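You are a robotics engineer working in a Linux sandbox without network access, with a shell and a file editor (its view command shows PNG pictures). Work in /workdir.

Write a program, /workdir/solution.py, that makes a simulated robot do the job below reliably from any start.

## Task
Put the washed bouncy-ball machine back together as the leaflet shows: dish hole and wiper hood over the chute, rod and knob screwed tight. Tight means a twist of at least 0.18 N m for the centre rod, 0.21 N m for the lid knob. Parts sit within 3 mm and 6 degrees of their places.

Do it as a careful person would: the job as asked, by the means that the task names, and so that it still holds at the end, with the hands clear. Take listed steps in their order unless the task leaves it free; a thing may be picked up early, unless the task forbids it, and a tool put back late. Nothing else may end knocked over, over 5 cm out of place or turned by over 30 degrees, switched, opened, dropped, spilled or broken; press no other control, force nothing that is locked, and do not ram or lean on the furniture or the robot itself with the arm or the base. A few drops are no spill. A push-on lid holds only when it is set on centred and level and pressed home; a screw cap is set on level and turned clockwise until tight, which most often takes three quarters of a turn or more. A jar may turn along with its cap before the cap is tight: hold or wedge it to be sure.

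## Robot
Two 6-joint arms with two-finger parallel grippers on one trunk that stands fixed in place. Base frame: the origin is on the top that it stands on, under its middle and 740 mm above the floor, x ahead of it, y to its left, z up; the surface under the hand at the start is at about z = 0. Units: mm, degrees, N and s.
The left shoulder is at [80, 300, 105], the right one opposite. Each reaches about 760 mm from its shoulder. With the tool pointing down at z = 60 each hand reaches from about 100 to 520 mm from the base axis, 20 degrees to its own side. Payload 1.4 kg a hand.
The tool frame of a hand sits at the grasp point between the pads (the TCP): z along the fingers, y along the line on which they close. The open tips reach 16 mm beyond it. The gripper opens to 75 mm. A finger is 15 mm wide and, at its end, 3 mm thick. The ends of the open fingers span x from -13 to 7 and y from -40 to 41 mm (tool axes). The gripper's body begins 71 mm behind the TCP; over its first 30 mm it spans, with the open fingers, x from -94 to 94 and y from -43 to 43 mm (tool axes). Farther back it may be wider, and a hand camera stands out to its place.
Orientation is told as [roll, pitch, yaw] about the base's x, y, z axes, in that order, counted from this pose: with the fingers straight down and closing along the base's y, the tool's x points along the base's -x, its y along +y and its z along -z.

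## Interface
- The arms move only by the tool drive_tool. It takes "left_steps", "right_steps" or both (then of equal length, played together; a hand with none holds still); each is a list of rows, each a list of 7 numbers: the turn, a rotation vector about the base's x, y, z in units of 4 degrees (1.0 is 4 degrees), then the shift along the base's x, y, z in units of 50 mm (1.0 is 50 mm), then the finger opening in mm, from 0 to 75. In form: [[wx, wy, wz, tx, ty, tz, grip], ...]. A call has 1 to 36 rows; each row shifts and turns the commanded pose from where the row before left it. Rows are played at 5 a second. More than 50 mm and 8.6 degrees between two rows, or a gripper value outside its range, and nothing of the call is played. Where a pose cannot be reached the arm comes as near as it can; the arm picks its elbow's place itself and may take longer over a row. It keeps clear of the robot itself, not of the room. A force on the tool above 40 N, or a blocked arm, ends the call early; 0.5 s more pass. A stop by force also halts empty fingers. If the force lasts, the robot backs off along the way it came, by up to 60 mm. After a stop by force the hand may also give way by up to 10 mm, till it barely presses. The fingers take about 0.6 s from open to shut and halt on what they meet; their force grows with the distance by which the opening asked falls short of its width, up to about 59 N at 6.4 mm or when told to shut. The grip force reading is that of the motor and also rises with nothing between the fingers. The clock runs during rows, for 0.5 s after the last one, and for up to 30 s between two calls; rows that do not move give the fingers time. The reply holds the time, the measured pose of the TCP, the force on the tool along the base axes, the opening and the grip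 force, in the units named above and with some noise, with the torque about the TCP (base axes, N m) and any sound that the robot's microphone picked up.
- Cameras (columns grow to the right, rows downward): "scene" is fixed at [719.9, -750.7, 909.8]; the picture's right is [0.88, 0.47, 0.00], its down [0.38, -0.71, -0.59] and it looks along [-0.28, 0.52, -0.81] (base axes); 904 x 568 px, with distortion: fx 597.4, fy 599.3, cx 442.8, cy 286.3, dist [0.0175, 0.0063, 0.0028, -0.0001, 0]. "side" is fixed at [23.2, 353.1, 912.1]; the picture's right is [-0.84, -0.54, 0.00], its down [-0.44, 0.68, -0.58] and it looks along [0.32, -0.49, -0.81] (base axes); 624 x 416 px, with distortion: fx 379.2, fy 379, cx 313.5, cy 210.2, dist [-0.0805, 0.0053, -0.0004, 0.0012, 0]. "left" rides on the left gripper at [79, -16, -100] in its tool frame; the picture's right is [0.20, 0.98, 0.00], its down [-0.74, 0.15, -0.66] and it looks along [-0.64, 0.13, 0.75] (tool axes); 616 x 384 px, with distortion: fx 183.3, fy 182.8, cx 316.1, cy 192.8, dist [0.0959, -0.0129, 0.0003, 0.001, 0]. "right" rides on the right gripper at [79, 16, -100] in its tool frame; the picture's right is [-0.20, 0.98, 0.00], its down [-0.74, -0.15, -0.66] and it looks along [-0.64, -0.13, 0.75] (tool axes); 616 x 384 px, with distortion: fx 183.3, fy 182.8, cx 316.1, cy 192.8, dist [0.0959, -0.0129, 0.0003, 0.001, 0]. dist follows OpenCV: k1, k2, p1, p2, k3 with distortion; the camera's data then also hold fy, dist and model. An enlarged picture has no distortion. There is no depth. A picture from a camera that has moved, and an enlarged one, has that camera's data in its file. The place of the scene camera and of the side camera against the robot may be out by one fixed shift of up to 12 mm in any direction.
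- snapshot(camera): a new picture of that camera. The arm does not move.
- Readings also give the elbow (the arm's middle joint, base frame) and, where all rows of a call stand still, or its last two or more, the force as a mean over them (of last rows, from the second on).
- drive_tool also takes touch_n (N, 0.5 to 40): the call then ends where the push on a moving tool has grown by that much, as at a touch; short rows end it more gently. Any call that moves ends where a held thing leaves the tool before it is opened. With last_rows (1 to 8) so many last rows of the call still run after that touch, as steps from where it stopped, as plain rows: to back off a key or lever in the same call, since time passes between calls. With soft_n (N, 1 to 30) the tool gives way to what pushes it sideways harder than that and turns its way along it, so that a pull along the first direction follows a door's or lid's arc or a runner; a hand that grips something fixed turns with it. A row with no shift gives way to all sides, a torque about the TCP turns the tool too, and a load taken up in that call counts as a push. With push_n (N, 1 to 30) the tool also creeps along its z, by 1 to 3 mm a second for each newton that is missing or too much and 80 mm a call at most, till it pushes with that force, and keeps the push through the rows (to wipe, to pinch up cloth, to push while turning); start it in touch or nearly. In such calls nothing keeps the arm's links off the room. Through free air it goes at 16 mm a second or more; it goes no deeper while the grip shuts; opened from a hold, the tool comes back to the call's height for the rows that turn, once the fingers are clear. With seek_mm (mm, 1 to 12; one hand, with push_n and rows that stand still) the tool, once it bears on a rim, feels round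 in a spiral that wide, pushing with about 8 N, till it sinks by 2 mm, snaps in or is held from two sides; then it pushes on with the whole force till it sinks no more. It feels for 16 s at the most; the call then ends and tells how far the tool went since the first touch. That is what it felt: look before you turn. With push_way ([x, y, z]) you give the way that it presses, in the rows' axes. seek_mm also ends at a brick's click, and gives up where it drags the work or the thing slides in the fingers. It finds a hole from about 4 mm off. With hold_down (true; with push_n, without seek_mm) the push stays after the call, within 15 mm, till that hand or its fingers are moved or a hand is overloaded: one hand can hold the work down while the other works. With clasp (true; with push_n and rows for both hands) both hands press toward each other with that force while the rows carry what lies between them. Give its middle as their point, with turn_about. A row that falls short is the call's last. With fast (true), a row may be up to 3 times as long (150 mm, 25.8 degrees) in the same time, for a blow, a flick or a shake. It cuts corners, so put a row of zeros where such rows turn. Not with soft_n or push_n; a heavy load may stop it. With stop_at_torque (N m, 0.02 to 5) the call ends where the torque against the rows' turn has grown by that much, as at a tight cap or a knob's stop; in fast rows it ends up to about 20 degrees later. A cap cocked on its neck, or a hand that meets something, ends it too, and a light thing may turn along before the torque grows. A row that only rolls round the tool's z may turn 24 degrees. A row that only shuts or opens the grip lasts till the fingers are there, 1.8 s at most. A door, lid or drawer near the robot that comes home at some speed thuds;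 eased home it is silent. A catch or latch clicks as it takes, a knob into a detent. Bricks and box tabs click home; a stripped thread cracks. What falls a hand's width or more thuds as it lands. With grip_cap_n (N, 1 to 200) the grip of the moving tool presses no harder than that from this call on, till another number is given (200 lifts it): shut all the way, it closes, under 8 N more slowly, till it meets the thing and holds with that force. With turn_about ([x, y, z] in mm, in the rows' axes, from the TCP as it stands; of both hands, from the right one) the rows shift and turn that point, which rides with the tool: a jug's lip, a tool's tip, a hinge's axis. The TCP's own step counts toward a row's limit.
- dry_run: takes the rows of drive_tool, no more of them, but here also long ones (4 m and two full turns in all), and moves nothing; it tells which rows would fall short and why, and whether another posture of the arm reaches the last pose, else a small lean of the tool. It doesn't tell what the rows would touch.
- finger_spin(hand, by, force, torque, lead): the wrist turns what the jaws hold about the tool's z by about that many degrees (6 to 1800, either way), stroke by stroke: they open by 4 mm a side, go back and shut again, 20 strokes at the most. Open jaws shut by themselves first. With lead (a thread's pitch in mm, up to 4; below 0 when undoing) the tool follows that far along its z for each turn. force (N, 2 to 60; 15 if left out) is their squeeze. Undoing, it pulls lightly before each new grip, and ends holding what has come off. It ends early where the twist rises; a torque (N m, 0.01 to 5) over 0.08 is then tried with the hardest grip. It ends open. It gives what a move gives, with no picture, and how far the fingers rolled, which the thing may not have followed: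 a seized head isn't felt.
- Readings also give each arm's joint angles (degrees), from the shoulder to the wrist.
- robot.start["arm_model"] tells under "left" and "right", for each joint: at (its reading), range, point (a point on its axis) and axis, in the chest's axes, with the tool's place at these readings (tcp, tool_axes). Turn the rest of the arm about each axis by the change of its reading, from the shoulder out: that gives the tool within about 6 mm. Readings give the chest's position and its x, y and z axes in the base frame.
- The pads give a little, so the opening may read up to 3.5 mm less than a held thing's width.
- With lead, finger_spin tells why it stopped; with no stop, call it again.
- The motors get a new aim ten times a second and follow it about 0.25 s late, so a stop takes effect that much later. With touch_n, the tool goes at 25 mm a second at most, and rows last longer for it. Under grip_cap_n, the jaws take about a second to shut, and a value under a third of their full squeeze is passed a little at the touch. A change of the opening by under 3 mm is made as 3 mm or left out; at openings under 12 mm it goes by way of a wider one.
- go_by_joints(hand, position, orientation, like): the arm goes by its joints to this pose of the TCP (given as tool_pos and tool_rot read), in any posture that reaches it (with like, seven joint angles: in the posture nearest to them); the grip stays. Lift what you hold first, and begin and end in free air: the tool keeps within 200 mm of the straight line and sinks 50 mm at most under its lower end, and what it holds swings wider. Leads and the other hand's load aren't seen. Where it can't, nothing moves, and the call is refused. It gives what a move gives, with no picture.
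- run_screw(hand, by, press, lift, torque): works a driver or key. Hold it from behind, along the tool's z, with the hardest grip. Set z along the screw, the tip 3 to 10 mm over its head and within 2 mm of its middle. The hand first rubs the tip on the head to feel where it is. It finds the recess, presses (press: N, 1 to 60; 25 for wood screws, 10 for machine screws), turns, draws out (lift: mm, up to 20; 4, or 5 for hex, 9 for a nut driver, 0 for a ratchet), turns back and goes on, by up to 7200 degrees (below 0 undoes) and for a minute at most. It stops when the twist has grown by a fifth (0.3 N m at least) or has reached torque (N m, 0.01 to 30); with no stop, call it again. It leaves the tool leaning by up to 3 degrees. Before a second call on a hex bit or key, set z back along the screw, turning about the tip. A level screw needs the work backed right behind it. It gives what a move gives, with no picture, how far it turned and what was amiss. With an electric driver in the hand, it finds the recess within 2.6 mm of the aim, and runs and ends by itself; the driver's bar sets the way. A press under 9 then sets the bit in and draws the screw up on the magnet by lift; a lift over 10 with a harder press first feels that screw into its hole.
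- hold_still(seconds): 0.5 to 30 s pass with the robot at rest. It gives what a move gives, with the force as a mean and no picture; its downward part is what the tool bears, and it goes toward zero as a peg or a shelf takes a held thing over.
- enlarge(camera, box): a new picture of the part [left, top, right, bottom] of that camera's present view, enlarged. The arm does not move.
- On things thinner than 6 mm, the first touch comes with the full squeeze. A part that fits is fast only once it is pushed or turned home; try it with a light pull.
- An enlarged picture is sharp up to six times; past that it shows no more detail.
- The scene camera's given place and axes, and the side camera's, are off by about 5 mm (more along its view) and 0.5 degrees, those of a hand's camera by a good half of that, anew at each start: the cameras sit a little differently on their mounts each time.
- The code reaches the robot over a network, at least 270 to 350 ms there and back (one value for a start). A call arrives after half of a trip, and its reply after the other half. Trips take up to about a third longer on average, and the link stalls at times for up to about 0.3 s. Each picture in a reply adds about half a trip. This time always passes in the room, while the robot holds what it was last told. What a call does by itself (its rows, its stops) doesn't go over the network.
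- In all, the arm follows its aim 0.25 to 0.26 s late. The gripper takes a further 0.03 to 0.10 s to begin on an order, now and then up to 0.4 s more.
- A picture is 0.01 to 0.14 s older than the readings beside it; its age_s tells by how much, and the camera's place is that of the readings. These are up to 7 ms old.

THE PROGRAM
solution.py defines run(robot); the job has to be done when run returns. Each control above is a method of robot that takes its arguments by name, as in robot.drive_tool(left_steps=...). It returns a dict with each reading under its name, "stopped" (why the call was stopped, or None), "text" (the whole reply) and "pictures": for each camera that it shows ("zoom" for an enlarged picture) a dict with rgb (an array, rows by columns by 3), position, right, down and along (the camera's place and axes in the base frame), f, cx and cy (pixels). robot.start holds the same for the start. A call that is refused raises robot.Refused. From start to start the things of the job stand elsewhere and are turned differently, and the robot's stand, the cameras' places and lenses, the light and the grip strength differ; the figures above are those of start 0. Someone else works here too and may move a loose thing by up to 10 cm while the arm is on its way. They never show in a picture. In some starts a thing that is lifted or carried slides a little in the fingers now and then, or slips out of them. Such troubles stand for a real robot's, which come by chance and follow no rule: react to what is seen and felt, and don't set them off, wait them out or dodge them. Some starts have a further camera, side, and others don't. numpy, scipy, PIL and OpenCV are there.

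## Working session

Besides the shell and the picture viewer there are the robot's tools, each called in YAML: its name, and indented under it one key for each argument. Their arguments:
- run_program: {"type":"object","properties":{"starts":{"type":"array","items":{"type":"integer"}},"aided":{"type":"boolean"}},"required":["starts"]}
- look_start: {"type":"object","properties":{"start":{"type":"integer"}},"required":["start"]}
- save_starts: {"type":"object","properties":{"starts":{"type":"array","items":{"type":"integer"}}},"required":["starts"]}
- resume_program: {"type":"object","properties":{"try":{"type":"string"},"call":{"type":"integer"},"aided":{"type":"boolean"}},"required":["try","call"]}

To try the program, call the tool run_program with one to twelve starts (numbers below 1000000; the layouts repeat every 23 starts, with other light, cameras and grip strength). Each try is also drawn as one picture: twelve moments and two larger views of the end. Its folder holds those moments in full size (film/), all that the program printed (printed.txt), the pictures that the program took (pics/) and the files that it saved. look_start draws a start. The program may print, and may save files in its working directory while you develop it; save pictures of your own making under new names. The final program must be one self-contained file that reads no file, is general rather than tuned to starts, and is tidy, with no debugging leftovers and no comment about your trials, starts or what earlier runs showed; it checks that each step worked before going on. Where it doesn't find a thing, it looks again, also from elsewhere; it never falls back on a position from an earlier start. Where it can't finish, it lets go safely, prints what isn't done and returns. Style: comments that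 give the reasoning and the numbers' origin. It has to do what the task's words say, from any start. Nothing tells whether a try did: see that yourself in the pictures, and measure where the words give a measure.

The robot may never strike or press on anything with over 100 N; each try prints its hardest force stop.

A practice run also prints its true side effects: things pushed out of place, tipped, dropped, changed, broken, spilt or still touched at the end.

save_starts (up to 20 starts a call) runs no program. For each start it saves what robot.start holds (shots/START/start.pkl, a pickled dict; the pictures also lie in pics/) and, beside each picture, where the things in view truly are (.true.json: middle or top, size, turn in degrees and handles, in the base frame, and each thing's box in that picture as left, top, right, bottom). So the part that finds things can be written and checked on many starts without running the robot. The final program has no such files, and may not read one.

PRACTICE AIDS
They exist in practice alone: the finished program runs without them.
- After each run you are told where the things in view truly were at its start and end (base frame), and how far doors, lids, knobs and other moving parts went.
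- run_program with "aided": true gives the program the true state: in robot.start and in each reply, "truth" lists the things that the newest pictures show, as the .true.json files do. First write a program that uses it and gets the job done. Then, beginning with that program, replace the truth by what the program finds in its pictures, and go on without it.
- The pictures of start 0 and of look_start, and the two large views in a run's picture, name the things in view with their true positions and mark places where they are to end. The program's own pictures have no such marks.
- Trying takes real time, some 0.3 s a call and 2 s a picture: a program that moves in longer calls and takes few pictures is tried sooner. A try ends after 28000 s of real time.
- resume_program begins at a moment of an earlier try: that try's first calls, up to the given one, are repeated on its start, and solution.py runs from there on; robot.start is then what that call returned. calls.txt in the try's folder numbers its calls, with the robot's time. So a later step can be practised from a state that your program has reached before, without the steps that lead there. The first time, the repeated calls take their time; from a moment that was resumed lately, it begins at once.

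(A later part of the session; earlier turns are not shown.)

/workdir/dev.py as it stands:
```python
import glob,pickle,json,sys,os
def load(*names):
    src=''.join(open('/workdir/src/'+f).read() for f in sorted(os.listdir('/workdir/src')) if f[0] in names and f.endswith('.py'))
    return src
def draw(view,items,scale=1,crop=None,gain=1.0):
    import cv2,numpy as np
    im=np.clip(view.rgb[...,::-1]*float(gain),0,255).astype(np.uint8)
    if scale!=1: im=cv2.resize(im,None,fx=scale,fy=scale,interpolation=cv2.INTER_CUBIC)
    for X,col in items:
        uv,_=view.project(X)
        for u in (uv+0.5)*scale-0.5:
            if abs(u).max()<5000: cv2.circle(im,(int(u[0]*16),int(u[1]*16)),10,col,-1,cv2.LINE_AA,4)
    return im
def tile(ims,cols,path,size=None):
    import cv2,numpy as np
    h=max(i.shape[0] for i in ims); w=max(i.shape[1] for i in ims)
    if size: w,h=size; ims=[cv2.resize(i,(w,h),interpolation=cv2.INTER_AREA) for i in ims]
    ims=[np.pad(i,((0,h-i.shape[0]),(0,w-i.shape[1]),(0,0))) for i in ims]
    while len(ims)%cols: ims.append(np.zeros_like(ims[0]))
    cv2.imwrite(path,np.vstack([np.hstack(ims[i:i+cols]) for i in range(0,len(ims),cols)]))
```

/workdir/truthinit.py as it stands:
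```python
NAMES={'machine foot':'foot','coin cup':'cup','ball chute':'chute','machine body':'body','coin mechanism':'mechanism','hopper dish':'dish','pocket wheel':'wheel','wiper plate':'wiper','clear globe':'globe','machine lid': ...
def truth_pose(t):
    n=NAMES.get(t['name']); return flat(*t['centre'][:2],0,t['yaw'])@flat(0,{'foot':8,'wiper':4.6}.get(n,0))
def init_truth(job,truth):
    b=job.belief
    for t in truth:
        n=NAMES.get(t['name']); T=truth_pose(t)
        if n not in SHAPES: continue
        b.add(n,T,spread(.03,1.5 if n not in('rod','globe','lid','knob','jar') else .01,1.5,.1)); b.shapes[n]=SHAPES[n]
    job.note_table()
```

```bash
cd /workdir; cat src/k_job.py
```

```text
# ---------------------------------------------------------------- the job

DETOUR = 4  # setting a part down on the way counts as much as a few awkward grasps
HOP = 7  # mm; a short step sticks in the joints' friction, but a hop and a slow descent don't
EASY = 22  # what all the carries cost at the least
STALL = 0.6  # N m at which a stroke is stopped; from about 0.7 on, the whole machine would turn on the table


class Stuck(Trouble):
    """There is no way to do a step from where things stand."""


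class Job(Finder):
    def __init__(self, robot):
        super().__init__(robot)
        self.shunned = {}  # extra cost of grasps that have failed
        self.tight = []  # the screws that are done
        self.turned = dict.fromkeys(PARTS, 0.0)  # degrees by which the hand has turned each screw
        self.rehearsed = None  # where the foot stood when it was last found good enough
        self.doubted = set()  # the parts that have been sought afresh for want of a grasp

    # ---- planning

    def stand(self, part, T, things, **way):
        space = functools.lru_cache(None)(lambda side, opening: Space(self.belief.linkage(side), things, opening))
        return Stand(part, T, {side: self.belief.linkage(side) for side in SIDES}, space, **way)

    def seat_stand(self, part, foot, things):
        sweep = FIRST_TURN if part.tight else 0
        return self.stand(part, foot @ part.seat, things, lift=part.over, sweep=sweep, opening="loose")

    def lift_for(self, part):
        """How far a part has to go straight up from where it is to come free."""
        at = self.belief.pose(part.name, "foot")[:3, 3] - part.seat[:3, 3]
        bottom = apply(self.belief.pose(part.name), part.shape.corners)[:, 2].min()
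        return max(part.over - at[2] if norm(at[:2]) < 40 else LIFT - bottom, 5.0)

    def grasp_costs(self, part):
        return {side: np.array([g.cost + self.shunned.get((part.name, side, i), 0) for i, g in enumerate(part.grasps)])
                for side in SIDES}

    def take_off(self, part, things):
        """Where a part stands (None if it is in the hand), and what each grasp has cost once it is lifted."""
        own = self.grasp_costs(part)
        if self.held:
            return None, {side: np.where((np.arange(len(own[side])) == self.held.g) & self.holds(side), own[side], np.inf)
                          for side in SIDES}
        here = self.stand(part, self.belief.pose(part.name), things, lift=self.lift_for(part))
        return here, {side: own[side] + cost for side, cost in here.costs().items()}

    def plan(self, part):
        """The next carry: to the seat, or first to a spot on the table from where that is easier."""
        things = self.things([part.name])
        here, before = self.take_off(part, things)
        seat = self.seat_stand(part, self.belief.pose("foot"), things)
        best, end = seat.choose(before), seat
        limit = best[0] - DETOUR if best else np.inf
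        if best and self.held:  # a grasp that keeps failing makes it worth while to set the part down and take it anew
            limit += 2 * self.shunned.get((part.name, *best[1:]), 0)
        if limit > 0:
            own, ways = self.grasp_costs(part), []
            after = {side: own[side] + cost for side, cost in seat.costs().items()}
            for cost, T in self.free_spots(part, things):
                spot = self.stand(part, T, things)
                bound = sum(min((c[side] + spot.least(side)).min() for side in SIDES) for c in (before, after))
                ways.append((cost + bound, cost, spot))
            for bound, cost, spot in sorted(ways, key=first)[:120]:
                if bound >= limit - 0.3:
                    break
                there = spot.choose(before, limit - cost)
                onward = there and spot.choose(after, limit - cost - there[0])
                if onward:
                    limit = cost + there[0] + onward[0]
                    best, end = (limit + DETOUR, *there[1:]), spot
        if best is None:
            raise Stuck("no grasp reaches both the %s and its seat" % part.name)
        return Leg(part, *best, here and here.place(*best[1:]), end.place(*best[1:]), None if end is seat else end.T)

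    def done(self, part):
        return part.name in (self.tight if part.tight else self.machine)

    def to_come(self):
        return [part for part in PARTS.values() if part.name not in self.machine]

    def twin(self):
        """A copy with empty hands, on which things can be thought elsewhere."""
        twin = copy.copy(self)
        twin.belief, twin.machine, twin.held = self.belief.copy(), list(self.machine), None
        return twin

    def rehearse(self, foot, limit=np.inf):
        """What the carries to come would cost with the foot at that pose, played through on a copy up to a limit."""
        twin, total = self.twin(), 0.0
        twin.belief.value["foot"] = foot
        for part in self.to_come():
            try:
                total += 0 if lies(twin.belief.pose(part.name)) else twin.plan(part).cost
            except Stuck:
                total += 100
            if total > limit:
                break
            twin.belief.add(part.name, raised(part.seat, -part.thread), np.eye(6), "foot")
            twin.machine.append(part.name)
        return total

    def plan_foot(self):
        """A carry of the foot to where its seats are much easier to reach, or None."""
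        part, limit = PARTS["foot"], self.rehearse(self.belief.pose("foot")) - 3 * DETOUR
        if limit < EASY:
            return None
        things, ways, best = self.things(self.machine), [], None
        here, before = self.take_off(part, self.things(["foot"]))
        for cost, T in self.free_spots(part, things):
            spot = self.stand(part, T, things)
            there = spot.choose(before)
            if there:
                cost += there[0] + norm(T[:3, 3] - here.T[:3, 3]) / 100
                # The seats beside the post and the highest one are the hard ones.
                for hard in (PARTS["globe"], PARTS["chute"], PARTS["mechanism"]):
                    way = self.seat_stand(hard, T, {**things, "foot": (part.shape, T, 0)}).choose(self.grasp_costs(hard))
                    cost += way[0] if way else 30
                ways.append((cost, Leg(part, *there, here.place(*there[1:]), spot.place(*there[1:]), T)))
        level = lambda leg: Space(self.belief.linkage(leg.side), things, leg.grasp.width,
                                  load=(part.shape, inv(leg.grasp.T))).level_way(here.T, leg.spot) is not None
        for leg in itertools.islice(filter(level, (leg for _, leg in sorted(ways, key=first))), 6):
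            cost = leg.cost + self.rehearse(leg.spot, limit - leg.cost)
            if cost < limit:
                limit, best = cost, leg
        return best

    def plan_screw(self, part):
        """The grip for turning a screw, and the longest stroke that it allows. On a thin shaft the pads would slip."""
        thick = np.array([g.width > 20 for g in part.grasps])
        own = {side: np.where(thick, cost, np.inf) for side, cost in self.grasp_costs(part).items()}
        T, ways = raised(self.belief.pose("foot") @ part.seat, -part.thread), []
        for sweep in (120, 90, 65, 45, 30):
            stand = self.stand(part, T, self.things([part.name]), lift=part.thread + HOP, sweep=sweep)
            best = stand.choose(own)
            if best:
                ways.append((best[0] + 200 / sweep, Leg(part, *best, stand.place(*best[1:]), sweep=sweep)))
        if not ways:
            raise Stuck("no grip can turn the " + part.name)
        return min(ways, key=first)[1]

    def plan_spot(self, part, stance, zones={}):
        """The easiest carry to a free spot in that stance, or None."""
        things, best = self.things(self.group(part.name)), None
        here, before = self.take_off(part, things)
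        for cost, T in self.free_spots(part, {**things, **zones}, stance):
            spot, cost = self.stand(part, T, things), cost + norm((T - self.belief.pose(part.name))[:2, 3]) / 200
            there = spot.choose(before, best.cost - cost if best else np.inf)
            if there:
                best = Leg(part, cost + there[0], *there[1:], here and here.place(*there[1:]), spot.place(*there[1:]), T)
        return best

    def plan_aside(self):
        """The easiest way to set down what is in the hand."""
        for stance in stances(self.held.name):
            leg = self.plan_spot(self.held.part, stance)
            if leg:
                return leg
        raise Stuck("no room to set down the " + self.held.name)

    def plan_raising(self, part):
        """The next carry of a part that has fallen over. Where no hand can tilt it upright at once, it is first
        laid down in other ways: the cheapest chain of up to four carries is worked out from its end."""
        things, table = self.things([part.name]), lambda costs: np.array([costs[side] for side in SIDES])
        here, before = self.take_off(part, things)
        if np.isfinite(table(before)).any():
            # An arm can lean its hand most freely some 350 mm from its base.
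            handy = lambda spot: spot[0] + min(abs(norm((spot[1][:3, 3] - X)[:2]) - 350) for X in BASE.values()) / 100
            ends = [(0, self.seat_stand(part, self.belief.pose("foot"), things))]
            for stance in stances(part.name):
                spots = sorted(self.free_spots(part, things, stance), key=handy)[:60]
                ends += [(cost, self.stand(part, T, things)) for cost, T in spots]
            costs = np.array([cost + table(end.costs()) for cost, end in ends])
            rest = np.array([0] + [np.inf if lies(end.T) else DETOUR for _, end in ends[1:]])[:, None, None]
            for _ in range(3):
                onward = (costs + rest).min(0) + table(self.grasp_costs(part))
                rest = np.minimum(rest, (costs + onward).min((1, 2), keepdims=True) + DETOUR)
            total = table(before) + costs + rest
            i, arm, g = np.unravel_index(total.argmin(), total.shape)
            if np.isfinite(total.min()):
                side, end = SIDES[arm], ends[i][1]
                return Leg(part, total.min(), side, g, here.place(side, g), end.place(side, g), end.T if i else None)
        raise Stuck("no grasp can stand the %s up" % part.name)

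    def plan_step(self, part):
        if part.name in self.machine:
            return self.plan_screw(part)
        return self.plan_raising(part) if not self.held and lies(self.belief.pose(part.name)) else self.plan(part)

    def plan_clearing(self, part):
        """A carry that takes a neighbour out of the way of a part or of its seat, or None."""
        ends, twin = [middle_of(n, self.belief.pose(n)) for n in (part.name, "foot")], self.twin()
        apart = lambda other: min(norm(middle_of(other.name, self.belief.pose(other.name)) - X) for X in ends)
        for other in sorted(set(self.to_come()) - {part}, key=apart):
            twin.forget(other.name)
            with contextlib.suppress(Stuck):
                twin.plan_step(part)
                for radius in (220, 160, 100):  # a leaning hand with its wrist needs up to 220 mm
                    leg = self.plan_spot(other, np.eye(4), {i: (pillar(radius, 10), pose(p=X), 0) for i, X in enumerate(ends)})
                    if leg:
                        return leg
        return None

    def next_leg(self):
        """What to do next, in the leaflet's order; None when all is done."""
        part = next((part for part in PARTS.values() if not self.done(part)), None)
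        if self.held and self.held.part is not part:
            return self.plan_aside()
        foot = self.belief.pose("foot")
        rehearsed = self.rehearsed is not None and norm(twist_to(self.rehearsed, foot)) < 20
        # With the body on it, the machine is too heavy for a hand.
        if not (rehearsed or self.held or "body" in self.machine):
            leg = self.plan_foot()
            if leg:
                return leg
            self.rehearsed = foot
        try:
            return part and self.plan_step(part)
        except Stuck:
            leg = self.plan_aside() if self.held else self.plan_clearing(part)
            if leg:
                return leg
            if part.name in self.machine or part.name in self.doubted:
                raise
        # It may only seem to stand so badly.
        self.doubted.add(part.name)
        self.forget(part.name)
        self.find(None, part.name)
        return self.next_leg()

    def free_spots(self, part, things, stance=np.eye(4)):
        """(cost, pose) of places to set a part down: between where things stood, so surely on the table."""
        grid = np.stack(np.meshgrid(np.arange(-12, 700, 12), np.arange(-588, 589, 12), [10.0]), -1)
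        room = 80 - self.table.distance(grid)
        for shape, T, pad in {**FIXTURES, **things}.values():
            room = np.minimum(room, Hull(apply(T, shape.corners) * [1, 1, 100] - 100 * UP).distance(grid) - pad)
        corners = apply(stance, part.shape.corners)
        rim = corners[ConvexHull(corners[:, :2]).vertices]
        rim = np.vstack([rim + t * (np.roll(rim, 1, 0) - rim) for t in np.arange(0, 1, 4 / max(len(rim) * 0.5, 16))])
        within_reach = (np.abs(grid - [340, 0, 0]) < [222, 450, 20]).all(-1)
        X, spots = grid[within_reach & (self.table.distance(grid) < 0) & (room > -corners[:, :2].min(0).max())] * [1, 1, 0], []
        for yaw in range(0, whole_turn(part.name, stance), 30) if len(X) else ():
            under = (X[:, None] + np.vstack([[0, 0, 0], apply(flat(0, 0, 0, yaw), rim)]) - grid[0, 0, 0])[..., :2] / 12
            gap = cv2.remap(np.float32(room[..., 0]), np.float32(under), None, cv2.INTER_LINEAR).min(1)
            while gap.max() > 8:
                i = gap.argmax()
                spots.append((max(0, 30 - gap[i]) / 15, flat(*X[i], yaw) @ stance))
                gap[np.linalg.norm(X - X[i], axis=1) < 60] = 0
        return spots

    # ---- picking up and setting down

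    def line_up(self, side, goal, look, within, slack=2):
        """Looks and corrects till the tool is at goal(), within that many mm and degrees, and slack more in height."""
        for attempt in range(6):
            look()
            miss = twist_to(self.belief.pose(side), goal())
            if max(norm(miss[:3]), norm(miss[3:5]), abs(miss[5]) - slack) < within + 0.35 * attempt:
                return
            if attempt and norm(miss[3:]) > 12:  # the hand is blocked, or it is pushing the thing ahead
                break
            self.glide(side, raised(goal(), HOP), goal(), pace=4)
        raise Trouble("the %s hand can't be lined up" % side)

    def pick(self, leg):
        part, name, side, grasp = leg.part, leg.name, leg.side, leg.grasp

        def tool(share):
            T = self.belief.pose(name) @ leg.take
            return raised(T @ grasp.off(share), share * headroom(T, T @ grasp.T))
< truncated lines 276-329 >
...ng in

    def height(self, leg, tool):
        """How far the held part is above where tool(0) would put it."""
        part = self.belief.value[leg.name]
        return ((self.belief.pose(leg.side) - tool(0)) @ part)[2, 3]

    def lower(self, leg, tool, start, end):
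        """Goes down in short steps, since a soft wrist slides off what it is pressed on. Tells if it got there."""
        for h in np.linspace(start, end, int(np.ceil((start - end) / 4.5)) + 1)[1:]:
            self.move(leg.side, [self.joints(leg.side, np.array([tool(h + 2), tool(h)]))], free=False)
            if self.height(leg, tool) > h + 5:
                return False
        return True

    def sway(self, leg, T, radius, sink):
        """Circles round the tool pose T, pressing straight down just so hard that a free part would sink that far."""
        side, part = leg.side, self.belief.value[leg.name]
        q = self.joints(side, T)
        soft = ((self.aim_for(side, q) - self.aim_for(side, q, 1.0)) @ part)[2, 3]
        t = np.arange(1, 25) / 24
        size, a = np.sin(np.pi * t), 6 * np.pi * t
        twists = size[:, None] * np.c_[0 * t, 0 * t, 1.5 * np.sin(0.6 * a), radius * np.cos(a), radius * np.sin(a), 0 * t]
        way = [twisted(T, twist, (T @ part)[:3, 3]) for twist in twists]
        self.move(side, [[q, q], self.joints(side, np.array(way))], free=False, press=min(sink / soft, leg.part.weight + 4))

    def watch(self, leg, slip, thorough=False):
        """A look at the held part and the machine, either of which may have slipped by about that much.
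        From the hand one may hide the other, so the fixed cameras join in on demand or after a surprise."""
        name, names = leg.name, [leg.name] + self.machine
        self.belief.blur(name, spread(slip, slip, 0.7 * slip, 0.7 * slip))
        self.belief.blur("foot", spread(0.05, slip, slip, 0.05))
        seat = self.belief.pose("foot") @ leg.part.seat
        X = np.vstack([self.around([name], leg.side), apply(seat, leg.part.shape.corners),
                       *(seat[:3, 3] + d for d in np.vstack([np.eye(3), -np.eye(3)]) * 45)])
        view, before = self.photo(leg.side, X), self.belief.copy()
        there = {} if thorough else self.see(view, names)
        change = twist_to(before.pose(name, "foot"), self.belief.pose(name, "foot"))
        if not there.get(name) or not there["foot"] or norm(change) > 3:
            self.belief = before
            fixed = [camera for camera in self.lenses if camera not in SIDES and self.in_sight(camera, [name]) > 0.25]
            there = self.see(view, names, more=[self.photo(camera, self.around(names, camera)) for camera in fixed])
        if there["foot"] is False or there[name] is False:
            raise Trouble("lost sight of the " + (name if there["foot"] else "machine"))
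        if slip >= 1 and name in ("dish", "wheel"):
            self.check_roll(view, name, [name])

    def insert(self, leg):
        part, name, side = leg.part, leg.name, leg.side
        aside, thorough = np.zeros(3), (name, side, leg.g) in self.shunned
        seat = lambda h: self.belief.pose("foot") @ shifted(part.seat, aside + UP * h) @ leg.put
        tool = lambda h: seat(h) @ inv(self.belief.value[name])
        self.approach(side, lambda: tool(part.over), "foot")
        self.watch(leg, 1.0, thorough=True)
        self.glide(side, tool(part.over))
        # The look may be a millimetre out each time, so further attempts aim a little to each side.
        for aside[:2] in (0, 0), (0, 0), (1.3, 0), (0, 1.3), (-1.3, 0), (0, -1.3):
            h = part.gates[0] + 5
            self.glide(side, tool(h + HOP), tool(h), pace=6)
            self.line_up(side, lambda: tool(h), lambda: self.watch(leg, 0.3, thorough), 0.7)
            for goal in [gate + 5 for gate in part.gates[1:]] + [-3]:
                while not self.lower(leg, tool, h, goal) and self.height(leg, tool) > 2:
                    h = self.height(leg, tool)
                    self.sway(leg, tool(h), 4.5, 7)
                    if self.height(leg, tool) > h - 2:
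                        break
                    h = self.height(leg, tool)
                h = self.height(leg, tool)
                if h > goal + 6:
                    break
                if goal < 0:
                    self.sway(leg, tool(max(h, 0)), 1.5, 14)
                self.watch(leg, 0.6, thorough)
            if not self.seated(part):
                thorough = True
                self.watch(leg, 0.6, thorough)
            # Deep in a long guide a part only sticks because it is held askew, and pulling would lift the guide too.
            if self.seated(part, short=max(part.gates[-1] - 17, 0)):
                return
            self.glide(side, raised(self.belief.pose(side), 6), tool(part.gates[0] + 14), pace=5, free=False)
            self.watch(leg, 1.5, thorough)
        raise Trouble("the %s doesn't go in" % name)

    def swing(self, side, T, axis, start, end, **options):
        """Turns the tool pose T clockwise about an upright axis, from one angle to the other."""
        angles = start + (end - start) * ease(int(abs(end - start) / 4) + 3)
        return self.move(side, [self.joints(side, np.array([twisted(T, np.r_[-a * UP, 0, 0, 0], axis) for a in angles]))],
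                         free=False, **options)

    def release(self, leg):
        part, name, side = leg.part, leg.name, leg.side
        if part.tight:
            self.swing(side, self.belief.pose(side), self.belief.pose(name)[:3, 3], 0, FIRST_TURN, press=part.weight + 1)
            self.turned[name] = FIRST_TURN
        self.belief.attach(name, "foot")
        self.let_go(leg.grasp.loose)
        if not self.seated(part):  # one that stuck in its guides has now slid home
            self.belief.value[name] = part.seat @ leg.put
        self.belief.blur(name, spread(1.2, 1.5, 0.8, 1))
        self.machine.append(name)
        self.withdraw(leg)
        self.rise(side, name)
        for camera in itertools.islice((camera for camera in self.vantages(side) if self.in_sight(camera, [name]) > 0.25), 3):
            view = self.photo(camera, self.around(self.machine, camera))
            if self.see(view, self.machine)[name]:
                if name == "wheel":
                    self.check_roll(view, name, self.machine)
                if self.seated(part):
                    return
        self.machine.remove(name)
        self.belief.attach(name, None)
        raise Trouble("the %s didn't stay in its place" % name)

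    def check_roll(self, view, name, names):
        """A round part may have rolled in the fingers unseen, which only its holes or corners tell."""
        fits = []
        for yaw in range(-45, 46, 15):
            guess = self.belief.copy()
            guess.value[name] = guess.value[name] @ flat(0, 0, 0, yaw)
            guess.blur(name, spread(0.1, 6, 0.1, 0.1))
            trial, scores, _ = self.judge(guess, [view], names)
            fits.append((scores.get(name, 0) + 0.04 * (yaw == 0), trial))
        belief = max(fits, key=first)[1]
        if abs(yaw_of(inv(self.belief.value[name]) @ belief.value[name])) > 2:
            self.belief = belief

    # ---- screwing

    def stroke(self, side, T, axis, sweep, step, idle=0.0):
        """Turns clockwise from T in steps. The twist (N m) after each, less what the joints' friction reads."""
        marks, width, twists = np.linspace(0, sweep, -(-sweep // step) + 1), self.width(side), []
        for start, end in zip(marks, marks[1:]):
            stopped = self.swing(side, T, axis, start, end, stop_at_torque=STALL)
            if stopped:
                # After a stop the arm has let up, so the reading tells nothing.
                return twists + [STALL] * 4 * ("torque" in stopped)
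            wrench = self.wrench(side)
            twists.append(wrench[2] + np.cross(T[:3, 3] - axis, wrench[3:])[2] / 1000 - idle)
            # Pads that slide round a tight screw walk off it by and by.
            if self.width(side) < width - 1.2 or sum(np.array(twists) > 0.1) >= 4:
                break
        return twists

    def swing_back(self, side, T, axis):
        """Takes the open hand back round the axis to T, by a hop, since it would sag on a level way."""
        angle = yaw_of(self.belief.pose(side) @ inv(T))
        way = [twisted(T, np.r_[UP * angle * (1 - t), UP * HOP * min(1, 3 * t)], axis) for t in ease(int(abs(angle) / 4) + 3)]
        down = [raised(T, HOP * (1 - t)) for t in ease(5)]
        if self.move(side, [self.joints(side, np.array(poses)) for poses in (way, down)]):
            raise Trouble("the %s hand was stopped beside the screw" % side)

    def tighten(self, leg):
        """Turns a screw down with the hardest grip, till it stands and the pads slide round it."""
        part, name, side, grasp, sweep = leg.part, leg.name, leg.side, leg.grasp, leg.sweep
        left = lambda: max(self.belief.value[name][2, 3] - part.seat[2, 3] + part.thread, 0)
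        height = lambda: part.seat[2, 3] - part.thread + left()
        axis = lambda: apply(self.belief.pose("foot"), [*self.belief.value[name][:2, 3], height()])
        upright = self.belief.pose("foot")[:3, :3]
        tool = lambda share=0: pose(upright, axis()) @ leg.take @ grasp.off(share)

        def look():
            # The screw goes down, and it shakes the parts under it in their play.
            self.belief.blur(name, spread(0.05, 0, 0.05, 0.4))
            for under in self.machine[-3:-1]:
                self.belief.blur(under, spread(0.15, 0.3, 0.25, 0.1))
            self.belief.blur("foot", spread(0.02, 0.5, 0.3, 0.02))
            if self.look(side, self.machine, axis() + 70 * np.vstack([np.eye(3), -np.eye(3)]))["foot"] is False:
                raise Trouble("lost sight of the machine")

        self.grip[side] = grasp.wide
        self.approach(side, lambda: tool(1), "foot")
        self.line_up(side, lambda: tool(1), look, 2.0)
        self.glide(side, tool(), pace=5)
        self.line_up(side, tool, look, 1.5, slack=0)
        idle, twists = np.mean(self.stroke(side, tool(), axis(), sweep, 15) or 0), []
        if abs(idle) > 0.2:
            raise Trouble("the open %s hand can't turn freely round the %s" % (side, name))
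        for _ in range(0, int(360 * (part.thread / PITCH + 5)), min(sweep, 60)):
            self.swing_back(side, tool(), axis())
            self.line_up(side, tool, look, 1.5, slack=0)
            self.set_grip(side, 0)
            if abs(self.width(side) - grasp.width) > 4:
                raise Trouble("missed the " + name)
            # In the thread's last turn the twist is read more often.
            last = self.turned[name] > 360 * (part.thread / PITCH - 1) or left() < 0.5
            twists += self.stroke(side, tool(), axis(), sweep, 15 if last else 60, idle)
            # A stroke that the twist has stopped counts as whole, or a tight screw would be tried for ever.
            self.turned[name] += sweep if last and STALL in twists[-1:] else yaw_of(tool() @ inv(self.belief.pose(side)))
            self.set_grip(side, grasp.wide)
            # The readings scatter, and at rest they fall short of the twist in the move; a free run reads 0.04.
            recent = np.sort(twists[-16:])
            if (self.turned[name] > 360 * (part.thread / PITCH + 0.5) and len(recent) == 16
                    and recent[3] > 0.6 * part.tight and recent[-3] > part.tight):
                print("The %s holds a twist of %.2f N m." % (name, recent[-3]))
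                self.tight.append(name)
                self.swing_back(side, tool(), axis())
                return self.withdraw(leg)
        raise Trouble("the %s doesn't get tight" % name)

    # ---- the steps, and what to do after a mishap

    def back_out(self, leg):
        """Takes the hand, with its load if it still has one, away from what it was working on."""
        name, side = leg.name, leg.side
        if self.held and self.width(side) < max(0.7, leg.grasp.width - 5):
            self.held = None
            self.forget(name)
        if self.held:
            self.glide(side, raised(self.belief.pose(side), self.lift_for(leg.part)), pace=5, free=False)
        else:
            if self.grip[side] == 0:
                self.set_grip(side, leg.grasp.loose)
            if self.space(side, self.grip[side]).gap(self.belief.q[side]) < 15:
                self.withdraw(leg)

    def recover(self, leg):
        name, side = leg.name, leg.side
        self.shunned[name, side, leg.g] = self.shunned.get((name, side, leg.g), 0) + 2
        for step in (lambda: self.back_out(leg), lambda: self.rise(side)):
            with contextlib.suppress(Trouble):
                step()
        if self.held:
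            self.jolt(self.belief, name, 2)
            self.look(side, [name])
        elif name not in self.machine and not (name in self.belief.shapes and self.confirm(side, name)):
            self.find(side, name)
        if "foot" not in self.belief.shapes or self.belief.parent["foot"] is None and self.confirm(side, "foot") is False:
            self.find(side, "foot")

    def carry_out(self, leg):
        self.park(SIDES[leg.side == "left"])
        if leg.sweep:
            return self.tighten(leg)
        if not self.held:
            self.pick(leg)
        self.held = leg
        if leg.spot is not None:
            return self.put_down(leg)
        self.insert(leg)
        self.release(leg)

    def assemble(self):
        mishaps = dict.fromkeys(PARTS, 0)
        for leg in iter(self.next_leg, None):
            try:
                self.carry_out(leg)
                mishaps[leg.name] += 0.5  # so that setting down and picking up can't go on for ever
            except Moved:
                mishaps[leg.name] += 0.5
            except Trouble:
                mishaps[leg.name] += 1
                self.recover(leg)
            if mishaps[leg.name] > 10:
                raise Trouble("the %s doesn't get to its place" % leg.name)

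    def clear_off(self):
        """Sets down what is still in the hand, and takes both hands away."""
        for _ in range(3):
            with contextlib.suppress(Trouble):
                if self.held:
                    self.carry_out(self.plan_aside())
        for side in SIDES:
            with contextlib.suppress(Trouble):
                self.park(side)

    def settle(self):
        """Tightening drags the wiper hard against the end of its play; the strain takes a minute or two to ease."""
        for _ in range(4 if self.tight else 0):
            self.robot.hold_still(seconds=30)


def run(robot):
    job = Job(robot)
    try:
        job.survey()
        job.assemble()
    except Trouble as trouble:
        print("Stopped:", trouble)
    job.clear_off()
    job.settle()
    undone = [part.name for part in PARTS.values() if not job.done(part)]
    print("Not done: " + ", ".join(undone) if undone else "The machine is together, with rod and knob tight.")
```

```bash
cd /workdir; ls runs/032_start163 | head -50; ls runs/032_start163/v | wc -l; cat replay.py; cat tlog2.py; cat dbg.py | head -120
```

```text
calls.txt
film
film.png
lags.pkl
log.txt
o
pics
printed.txt
solution.py
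state_0054.pkl
state_0085.pkl
state_0126.pkl
state_0161.pkl
state_0200.pkl
state_0250.pkl
state_0296.pkl
state_0320.pkl
state_0367.pkl
state_0378.pkl
state_0422.pkl
state_0450.pkl
state_0493.pkl
state_0531.pkl
state_0765.pkl
state_0801.pkl
state_0848.pkl
state_0884.pkl
state_1065.pkl
v
300
"""Offline: redo saved `see` calls.  from replay import *"""
import dev,pickle,glob,time,os,sys
exec(dev.load(*'abcdefghijklmnop')); exec(open('/workdir/truthinit.py').read())
_s=open('/workdir/dbg.py').read(); exec(_s[_s.index('class _P('):_s.index('def load_state')])
np.set_printoptions(precision=2,suppress=True,linewidth=200)
def load_see(path):
    b,views,names,truth=undumb(pickle.load(open(path,'rb')))
    b.shapes={n:SHAPES.get(n,s) for n,s in b.shapes.items()}
    for s in SIDES:
        w=b.shapes[s].high[1]*2-60; b.shapes[s]=make_fingers(round(w))
    out=[]
    for d in views:
        v=object.__new__(View); v.__dict__.update(d); v.fields={}
        v.smooth=cv2.GaussianBlur(v.rgb.astype(np.float32)+25,(0,0),0.9); out.append(v)
    return b,out,names,truth
def overlay(v,beliefs,names):
    im=v.rgb[...,::-1].copy()
    for b,col in zip(beliefs,((0,0,255),(0,255,255),(255,255,0))):
        for n in names:
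            pts,_=b.outline(v,n,300)
            for u in v.project(apply(b.pose(n),pts))[0]: cv2.circle(im,(int(u[0]*16),int(u[1]*16)),9,col,-1,cv2.LINE_AA,4)
    return im
import sys,re
def show(run,name,tail):
    L=open('runs/%s/log.txt'%run.replace('_','_start')).read().split('\n')
    i=max(k for k,l in enumerate(L) if l.startswith('>> tighten') and name in l)
    j=next((k for k in range(i+1,len(L)) if L[k].startswith('== ')),len(L))
    out=[];cur=''
    for l in L[i:j]:
        m=re.match(r'  #(\d+) t\d+ driv (\w) n(\d+) (\{.*\})? .*M \[(.*?), (.*?), (.*?)\] w (\S+) (.*)',l)
        if m and m[4] and 'stop_at' in m[4]: cur+=' %d%s'%(round(100*float(m[7])),'S' if m[9].strip() else ''); w=m[8]
        if l.startswith(' see') and cur: out.append(cur); cur=''
    if cur: out.append(cur)
    print(run,' '.join(L[i-1].split()[4:15:2]),L[i-1].split()[-2],len(out),'idle',out[0],'...',' |'.join(out[-tail:]))
for a in sys.argv[3:]: show(a,sys.argv[1],int(sys.argv[2]))
# ---- debugging wrapper (never part of the final program)
import pickle, time, traceback, os
np.set_printoptions(precision=2, suppress=True, linewidth=200)
LOG = open('log.txt', 'w')
def log(*a):
    print(*a, file=LOG, flush=True)
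class Spy:
    def __init__(self, robot, n=0):
        self._r, self.n, self.truth, self.start, self.t = robot, n, {}, robot.start, 0
        self.Refused = robot.Refused
        self._note(robot.start)
    def _note(self, r):
        for t in r.get('truth', []): self.truth[NAMES.get(t['name'], t['name'])] = dict(t, n=self.n)
        self.t = r.get('t', self.t)
    def __getattr__(self, k):
        f = getattr(self._r, k)
        def g(**kw):
            r = f(**kw); self.n += 1; self._note(r)
            if k != 'enlarge':
                s = 'left' if 'left_steps' in kw or kw.get('hand') == 'left' else 'right'
                log('  #%d t%.0f %s %s n%d %s' % (self.n, self.t, k[:4], s[0], len(kw.get(s + '_steps', ())), {a: b for a, b in kw.items() if 'steps' not in a} or ''),
                    r.get(s + '_tool_pos'), 'F', r.get(s + '_force'), 'M', r.get(s + '_wrist_torque'), 'w', r.get(s + '_width'), r.get('stopped') or '', r.get('sound') or '')
                extra = [l for l in r['text'].split('\n') if l.strip() and not l.startswith(('left_', 'right_', 'chest', 't:', 'truth')) and 'joints allow' not in l and 'every row is in' not in l]
                if extra: log('     TEXT', ' | '.join(extra)[:400])
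            return r
        return g
def true_err(job, n, old=False):
    t = job.robot.truth.get(n)
    if t is None or (t['n'] != job.robot.n and not old) or n not in SHAPES: return ''
    T = job.belief.pose(n); c = apply(T, SHAPES[n].middle)
    return 'err%s yaw%.1f tilt%.1f/%.1f' % (np.round(c - t['centre'], 1), wrap(yaw_of(T) - t['yaw'], 360 / PARTS[n].fold if n in PARTS else 360), tilt_of(T), t.get('tilt', 0))
def true_seat(job, n):
    t, f = job.robot.truth.get(n), job.robot.truth.get('foot')
    if t is None or f is None: return ''
    F = truth_pose(f); S = F @ raised(PARTS[n].seat, -PARTS[n].thread * (n in job.machine))
    d = F[:3, :3].T @ (np.array(t['centre']) - apply(S, SHAPES[n].middle))
    return 'TRUE %s yaw %.0f tilt %.0f (#%d)' % (np.round(d, 1), wrap(t['yaw'] - f['yaw'], 360 / PARTS[n].fold), t.get('tilt', 0), t['n'])
SAVE = dict(pics=True, views=False)
_see = Scout.see
_fitted = Belief.fitted
LAST = {}
def fitted(self, view, names, wide=True):
    trial, sights = _fitted(self, view, names, wide)
    LAST.update({s.thing: (s.match, len(s.pts)) for s in sights}); return trial, sights
Belief.fitted = fitted
def see(self, v, names, *a, **k):
    before = self.belief.copy(); t0 = time.process_time(); LAST.clear()
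    if SAVE['views']:
        os.makedirs('v', exist_ok=True)
        b = before.copy(); b.shapes = {n: (None if n in SHAPES else s) for n, s in b.shapes.items()}
        open('v/%04d.pkl' % self.robot.n, 'wb').write(dumb((b, [dict(vars(w), smooth=None, fields={}) for w in (v, *k.get('more', ()))], names, self.robot.truth)))
    out = _see(self, v, names, *a, **k)
    wide = k.get('keep') is False
    rel = true_seat(self, self.held.name) if self.held and 'foot' in names and not wide else ''
    if rel:
        d = twist_to(self.held.part.seat @ self.held.put, self.belief.pose(self.held.name, 'foot')); rel += ' BELIEF %s' % np.round(d[[3, 4, 5, 2, 0, 1]], 1)
    log(' see #%d %s %.1fs' % (self.robot.n, '+'.join(w.camera[:-4] for w in (v, *k.get('more', ()))), time.process_time() - t0),
        '; '.join('%s%s %.2f/%d%s' % (n[:4], {True: '', False: '!!', None: '?'}[s], *LAST.get(n, (0, 0)), ' ' + true_err(self, n) if i < 1 and not rel and not wide else '') for i, (n, s) in enumerate(out.items()) if (not wide and (i == 0 or s is not None)) or s is False or (s and LAST[n][0] < .5)), rel)
    if SAVE['pics']:
        os.makedirs('o', exist_ok=True)
        for i, w in enumerate((v, *k.get('more', ()))):
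            im = np.clip(w.rgb[..., ::-1] * 1.0, 0, 255).astype(np.uint8)
            for b, col in ((before, (0, 0, 255)), (self.belief, (0, 255, 255))):
                for n in names:
                    pts, _ = b.outline(w, n, 200)
                    for u in w.project(apply(b.pose(n), pts))[0]:
                        cv2.circle(im, (int(u[0] * 16), int(u[1] * 16)), 9, col, -1, cv2.LINE_AA, 4)
            cv2.imwrite('o/%04d%s.jpg' % (self.robot.n, 'abc'[i - 1] if i else ''), im, [1, 85])
    return out
Scout.see = see
def traced(name):
    f = getattr(Job, name)
    def g(self, *a, **k):
        log('>> %s #%d' % (name, self.robot.n), *[getattr(x, 'name', None) or (x if isinstance(x, str) else '') for x in a])
        try: r = f(self, *a, **k)
        except Trouble as e:
            if not getattr(e, 'told', 0): log('!! TROUBLE in %s: %r' % (name, e)); e.told = 1
            raise
        if r is not None: log('<< %s' % name, r)
        if name in ('insert', 'release', 'tighten'): log('  ', a[0].name, true_seat(self, a[0].name))
        return r
    setattr(Job, name, g)
for _n in ('pick', 'insert', 'release', 'put_down', 'tighten', 'survey', 'find', 'fell_in', 'sway', 'approach', 'recover', 'next_leg', 'clear_off'):
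    if hasattr(Job, _n): traced(_n)
_play = Rig.play
def play(self, side, aims, **k):
    r = _play(self, side, aims, **k)
    if not r and SAVE.get('lag'): log('       lag', np.round(twist_to(self.aim[side], tool_of(side, self.reply)), 1))
    return r
Rig.play = play
def save_state(job, tag):
    keep = {k: v for k, v in vars(job).items() if k != 'robot'}
    if job.held: keep['held'] = copy.copy(job.held); keep['held'].part = None
    b = keep['belief'] = job.belief.copy()
    b.shapes = {n: (None if n in SHAPES else s) for n, s in b.shapes.items()}
    pickle.dump((job.robot.n, job.robot.truth, dumb(keep)), open('state_%s.pkl' % tag, 'wb'))
    log('== state %s at call %d' % (tag, job.robot.n))
class _P(pickle.Pickler):
    def reducer_override(self, o):
        if type(o).__name__ in ('Belief', 'Shape', 'Hull', 'Lathe', 'Leg', 'Grasp', 'View'): return (dict, ({'__cls': type(o).__name__, **vars(o)},))
        return NotImplemented
def dumb(o):
    import io
    f = io.BytesIO(); _P(f).dump(o); return f.getvalue()
def undumb(o):
    if isinstance(o, dict):
        d = {k: undumb(v) for k, v in o.items()}
        if '__cls' in d:
            x = object.__new__(globals()[d.pop('__cls')]); x.__dict__.update(d); return x
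        return d
    if isinstance(o, list): return [undumb(v) for v in o]
    if isinstance(o, tuple): return tuple(undumb(v) for v in o)
    return o
def load_state(robot, path):
    n, truth, keep = pickle.load(open(path, 'rb'))
    job = object.__new__(Job); job.__dict__.update(undumb(pickle.loads(keep)))
    job.belief.shapes = {n: SHAPES.get(n, s) for n, s in job.belief.shapes.items()}
    if job.held: job.held.part = PARTS[job.held.name]
    if robot is not None:
        job.robot = Spy(robot, n); job.robot.truth = {**truth, **job.robot.truth}
```

```bash
cd /workdir; cat src/d_parts.py; sed -n 276,329p src/k_job.py
```

```text
# ---------------------------------------------------------------- the machine's parts
# Sizes in mm, measured by fitting these outlines to enlarged pictures. Every part has its
# origin on the post's axis or in its own middle, level with its underside, and its front at -y.

def both(make):
    return [make(1), make(-1)]


def make_foot():
    # The plate's edges are rounded, so they show 0.6 mm inside its 140 x 156 x 12.
    solids = [box(-69.4, 69.4, -85.4, 69.4, 0.6, 11.4)]
    for sx in (1, -1):  # four tapered pegs, which go inside the body's corners
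        solids += both(lambda sy: Hull([(sx * x, sy * y, z) for z, ends in (
            (12, (40.1, 52.1)), (18, (40.1, 52.1)), (24, (42.6, 49.6))) for x in ends for y in ends]))
    fence = lambda at, out, top: [(at, 12), (at + 3 * out, 12), (at + 3 * out, top), (at + 2.1 * out, top)]
    solids += both(lambda s: prism("y", fence(28.6 * s, s, 19), 11.4, 46.6))  # the cup's frame
    solids += both(lambda s: prism("x", fence(29 + 14.6 * s, s, 19), -31.6, 31.6))
    solids += both(lambda s: prism("y", fence(19.6 * s, s, 19), -48, -16))  # the chute's rails and stops
    solids += both(lambda s: prism("x", fence(-44.6 + 32.5 * s, s, 19), -16, 16))
    return Shape(solids + make_post().solids)


def make_post():
    square = ((4.5, 141.5), (4.5, 149.4), (3.4, 153))
    return Shape([Lathe([(0, 12), (7, 12), (7, 139.8), (6.3, 141.5), (0, 141.5)]),
                  Hull([(x * w, y * w, z) for x in (1, -1) for y in (1, -1) for w, z in square]),
                  Lathe([(0, 153), (3, 153), (3, 163), (1.8, 164), (0, 164)])])


def make_cup():
    # Its walls meet in seams, which would pass for the outline of a cup that is farther off.
    x, y = 27.95, 13.9
    seams = [line(*ends) for s in (1, -1) for ends in (
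        [(-x, s * y, 3), (x, s * y, 3)], [(s * x, -y, 3), (s * x, y, 3)],
        [(25.15, s * y, 3), (25.15, s * y, 35.8)], [(-25.15, s * y, 3), (-25.15, s * y, 35.8)])]
    return Shape(both(lambda s: box(x * s, 25.15 * s, -y, y, 0, 35.8)) + both(lambda s: box(-x, x, y * s, 11.1 * s, 0, 35.8))
                 + [box(-x, x, -y, y, 0, 3)], seams)


def make_chute():
    cheek = [(-32, 0), (32, 0), (32, 33), (-12.1, 33), (-32, 17.2)]
    return Shape(both(lambda s: prism("x", cheek, 19 * s, 16 * s))
                 + [prism("x", [(-32, 0), (32, 0), (32, 22), (-32, 3.2)], -16, 16), box(-16, 16, -32, -29.5, 0, 16.8)])


def make_body():
    a, b = 56, 52.6
    slot = lambda s: [(a * s, 43.8), (26 * s, 43.8), (26 * s, 95), (28 * s, 100), (a * s, 100)]
    door = lambda s: [(a * s, 43.8), (20.2 * s, 43.8), (20.2 * s, 4), (22.2 * s, 0), (a * s, 0)]
    return Shape(both(lambda s: box(a * s, b * s, -a, a, 0, 100))
                 + [box(-a, a, b, a, 0, 100), box(-30, 30, -a, -b, 36, 43.8)]
                 + both(lambda s: prism("y", slot(s), -a, -b)) + both(lambda s: prism("y", door(s), -a, -b)))


def make_mechanism():
    back = [(5.3, 0), (7.5, 0), (7.5, 53.9), (3.4, 53.9), (3.4, 5)]
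    return Shape([box(-31, 31, -4.6, -1.1, 0, 53.9), box(-25.4, 25.4, -1.1, 3.4, 0.5, 53.9), prism("x", back, -31, 31),
                  box(-19.2, 19.2, -18.7, -13.8, 23, 30.6), box(-13.7, 13.7, -4.66, -4.6, 45.8, 49.6)]
                 + both(lambda s: box(16.1 * s, 24.9 * s, 7.5, 20, 0, 43.5)))


def make_dish():
    wall = [(52.4, 10.8), (61.5, 10.8), (61.5, 38), (59.2, 38), (58.5, 33), (58.5, 23.5), (52.4, 23.5)]
    return Shape([box(-62, 62, -62, 62, 7.3, 10.8), box(-51, 51, -51, 51, 0, 7.3), Lathe(wall)],
                 [ring(7.5, 10.8), ring(14.4, 10.8, (0, -33))])


def make_wheel():
    return Shape([Lathe([(7.4, 0), (51.3, 0), (51.3, 12.1), (14, 12.1), (14, 23.8), (7.4, 23.8)])],
                 [ring(14.3, 12.1, at) for at in ((33, 0), (0, 33), (-33, 0))])


def make_wiper():
    hood = [(x * s, y) for s in (1, -1) for x, y in ((13, -13), (22, -20), (22, -44.2), (11.8, -49.2))]
    return Shape(both(lambda s: box(13 * s, 4.8 * s, -13, 13, 11, 23)) + both(lambda s: box(-13, 13, 13 * s, 4.8 * s, 11, 23))
                 + [prism("z", hood, 11, 13.8), box(-7.9, 7.9, 13, 40, 11, 13.8), box(-1.9, 1.9, 20, 39, 0, 11)]
                 + both(lambda s: box(18 * s, 22 * s, -43, -21, 0, 11)))


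@functools.lru_cache(None)
def make_fingers(width):
    """Both fingers in the tool's frame. Sections: z, front x, back x, inner y, outer y."""
    cuts = ((16, 6.9, -3, -0.37, 2.97), (7, 7.1, -12, 0, 4.5), (-11.4, 7.35, -28.3, 0.71, 7.58),
            (-36, 7.47, -49.9, 2.4, 17.7), (-71, 7.5, -90, 3, 30))
    corners = lambda cuts, s: [(x, s * (y + width / 2), z) for z, *ends in cuts for x in ends[:2] for y in ends[2:]]
    shape = Shape([Hull(corners(part, s)) for part in (cuts[:3], cuts[2:]) for s in (1, -1)])
    exact = shape.pts[:, 2] > -34  # farther back the outline is only good enough to tell what it hides
    shape.pts, shape.tan = shape.pts[exact], shape.tan[exact]
    return shape


SHAPES = {
    "foot": make_foot(), "cup": make_cup(), "chute": make_chute(), "body": make_body(),
    "mechanism": make_mechanism(), "dish": make_dish(), "wheel": make_wheel(), "wiper": make_wiper(),
    "rod": Shape([Lathe([(0, 0), (12.87, 0), (12.87, 16), (3.97, 19.3), (3.97, 113), (2.9, 115), (0, 115)])]),
    "globe": Shape([Lathe([(54.3, 0), (56.9, 0), (56.9, 100), (54.3, 100)])], clear=True),
    "lid": Shape([Lathe([(4.5, 0), (61.5, 0), (61.5, 9.5), (18, 19), (18, 30.7), (16.5, 32), (4.5, 32)])]),
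    "knob": Shape([Lathe([(0, 0), (11, 0), (11, 3.8), (14.7, 3.8), (15.75, 5.1), (15.75, 17), (13.9, 19.2), (0, 19.2)])]),
    # Things to keep clear of. The leaflet is an A3 card that leans back by 30 degrees.
    "leaflet": Shape([prism("x", [(-96.9, 1.8), (-96, 1.3), (51.5, 259.4), (50.6, 259.9)], -210.4, 210.4)]),
    "jar": Shape([Lathe([(0, 0), (44.5, 0), (44.5, 110), (46.7, 110), (46.7, 121.6), (0, 121.6)])]),
}
WALL = Shape([box(-1500, 1500, 115, 400, 0, 900)])  # in the leaflet's frame: it stands at the back of the table

        def look():
            view = self.photo(side, self.around([name], side))
            if self.see(view, [name])[name] is False or self.misjudged(view, name):
                raise Trouble("the %s doesn't stand as it seemed to" % name)

        self.grip[side] = grasp.wide
        self.approach(side, lambda: tool(1), name)
        self.line_up(side, lambda: tool(1), look, 2.0)
        self.glide(side, tool(0), pace=5)
        self.line_up(side, lambda: tool(0), look, 1.6)
        self.set_grip(side, 0)
        if not grasp.width - 4.5 < self.width(side) < grasp.width + 2.5:
            self.set_grip(side, grasp.wide)
            raise Trouble("missed the " + name)
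        self.held, way, lift = leg, [self.belief.pose(side)], self.lift_for(part)
        self.belief.add(name, inv(grasp.T), np.diag(np.square([1.5, 2.5, 2.5, 1.5, 0.6, 1.5])), side)
        # A part that was pushed right up to one of the robot's pillars is drawn clear of it first.
        for _, T, _ in FIXTURES.values():
            X = (apply(self.belief.pose(name), part.shape.pts) - T[:3, 3]) * [1, 1, 0]
            short = PILLAR + 6 - np.linalg.norm(X, axis=1).min()
            if short > 0:
                way.append(shifted(way[0], short * unit(X.mean(0)) + 3 * UP))
        self.glide(side, *way, raised(way[-1], lift))
        self.look(side, [name])

    def let_go(self, opening):
        """Hands the part's weight over to what it stands on, so that the hand doesn't spring up, and opens."""
        side, self.held = self.held.side, None
        self.glide(side, self.belief.pose(side), free=False)
        self.set_grip(side, opening)

    def withdraw(self, leg):
        self.glide(leg.side, self.belief.pose(leg.side) @ inv(leg.grasp.T) @ leg.grasp.off(1), pace=6)

    def put_down(self, leg):
        name, side = leg.name, leg.side
        tool = lambda h: raised(leg.spot, h) @ leg.put @ inv(self.belief.value[name])
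        # The foot is so heavy that it would swing in the fingers if it were tilted on the way.
        level = self.space(side, self.width(side)).level_way(self.belief.pose(name), leg.spot) if name == "foot" else None
        if level is None:
            self.approach(side, lambda: tool(LIFT), None)
        elif self.move(side, [level]):
            raise Trouble("the %s hand was stopped with the foot" % side)
        self.look(side, [name])
        self.glide(side, tool(LIFT), tool(14))
        self.lower(leg, tool, 14, -12)
        T = twisted(leg.spot @ leg.put, twist_to(leg.spot @ leg.put, self.belief.pose(name)) * [0, 0, 1, 1, 1, 0])
        self.let_go(leg.grasp.wide)
        self.belief.add(name, T, spread(0.03, 3, 5, 0.1) + ROCKING * lies(T))
        self.withdraw(leg)
        self.look(side, self.group(name))

    # ---- putting in
```

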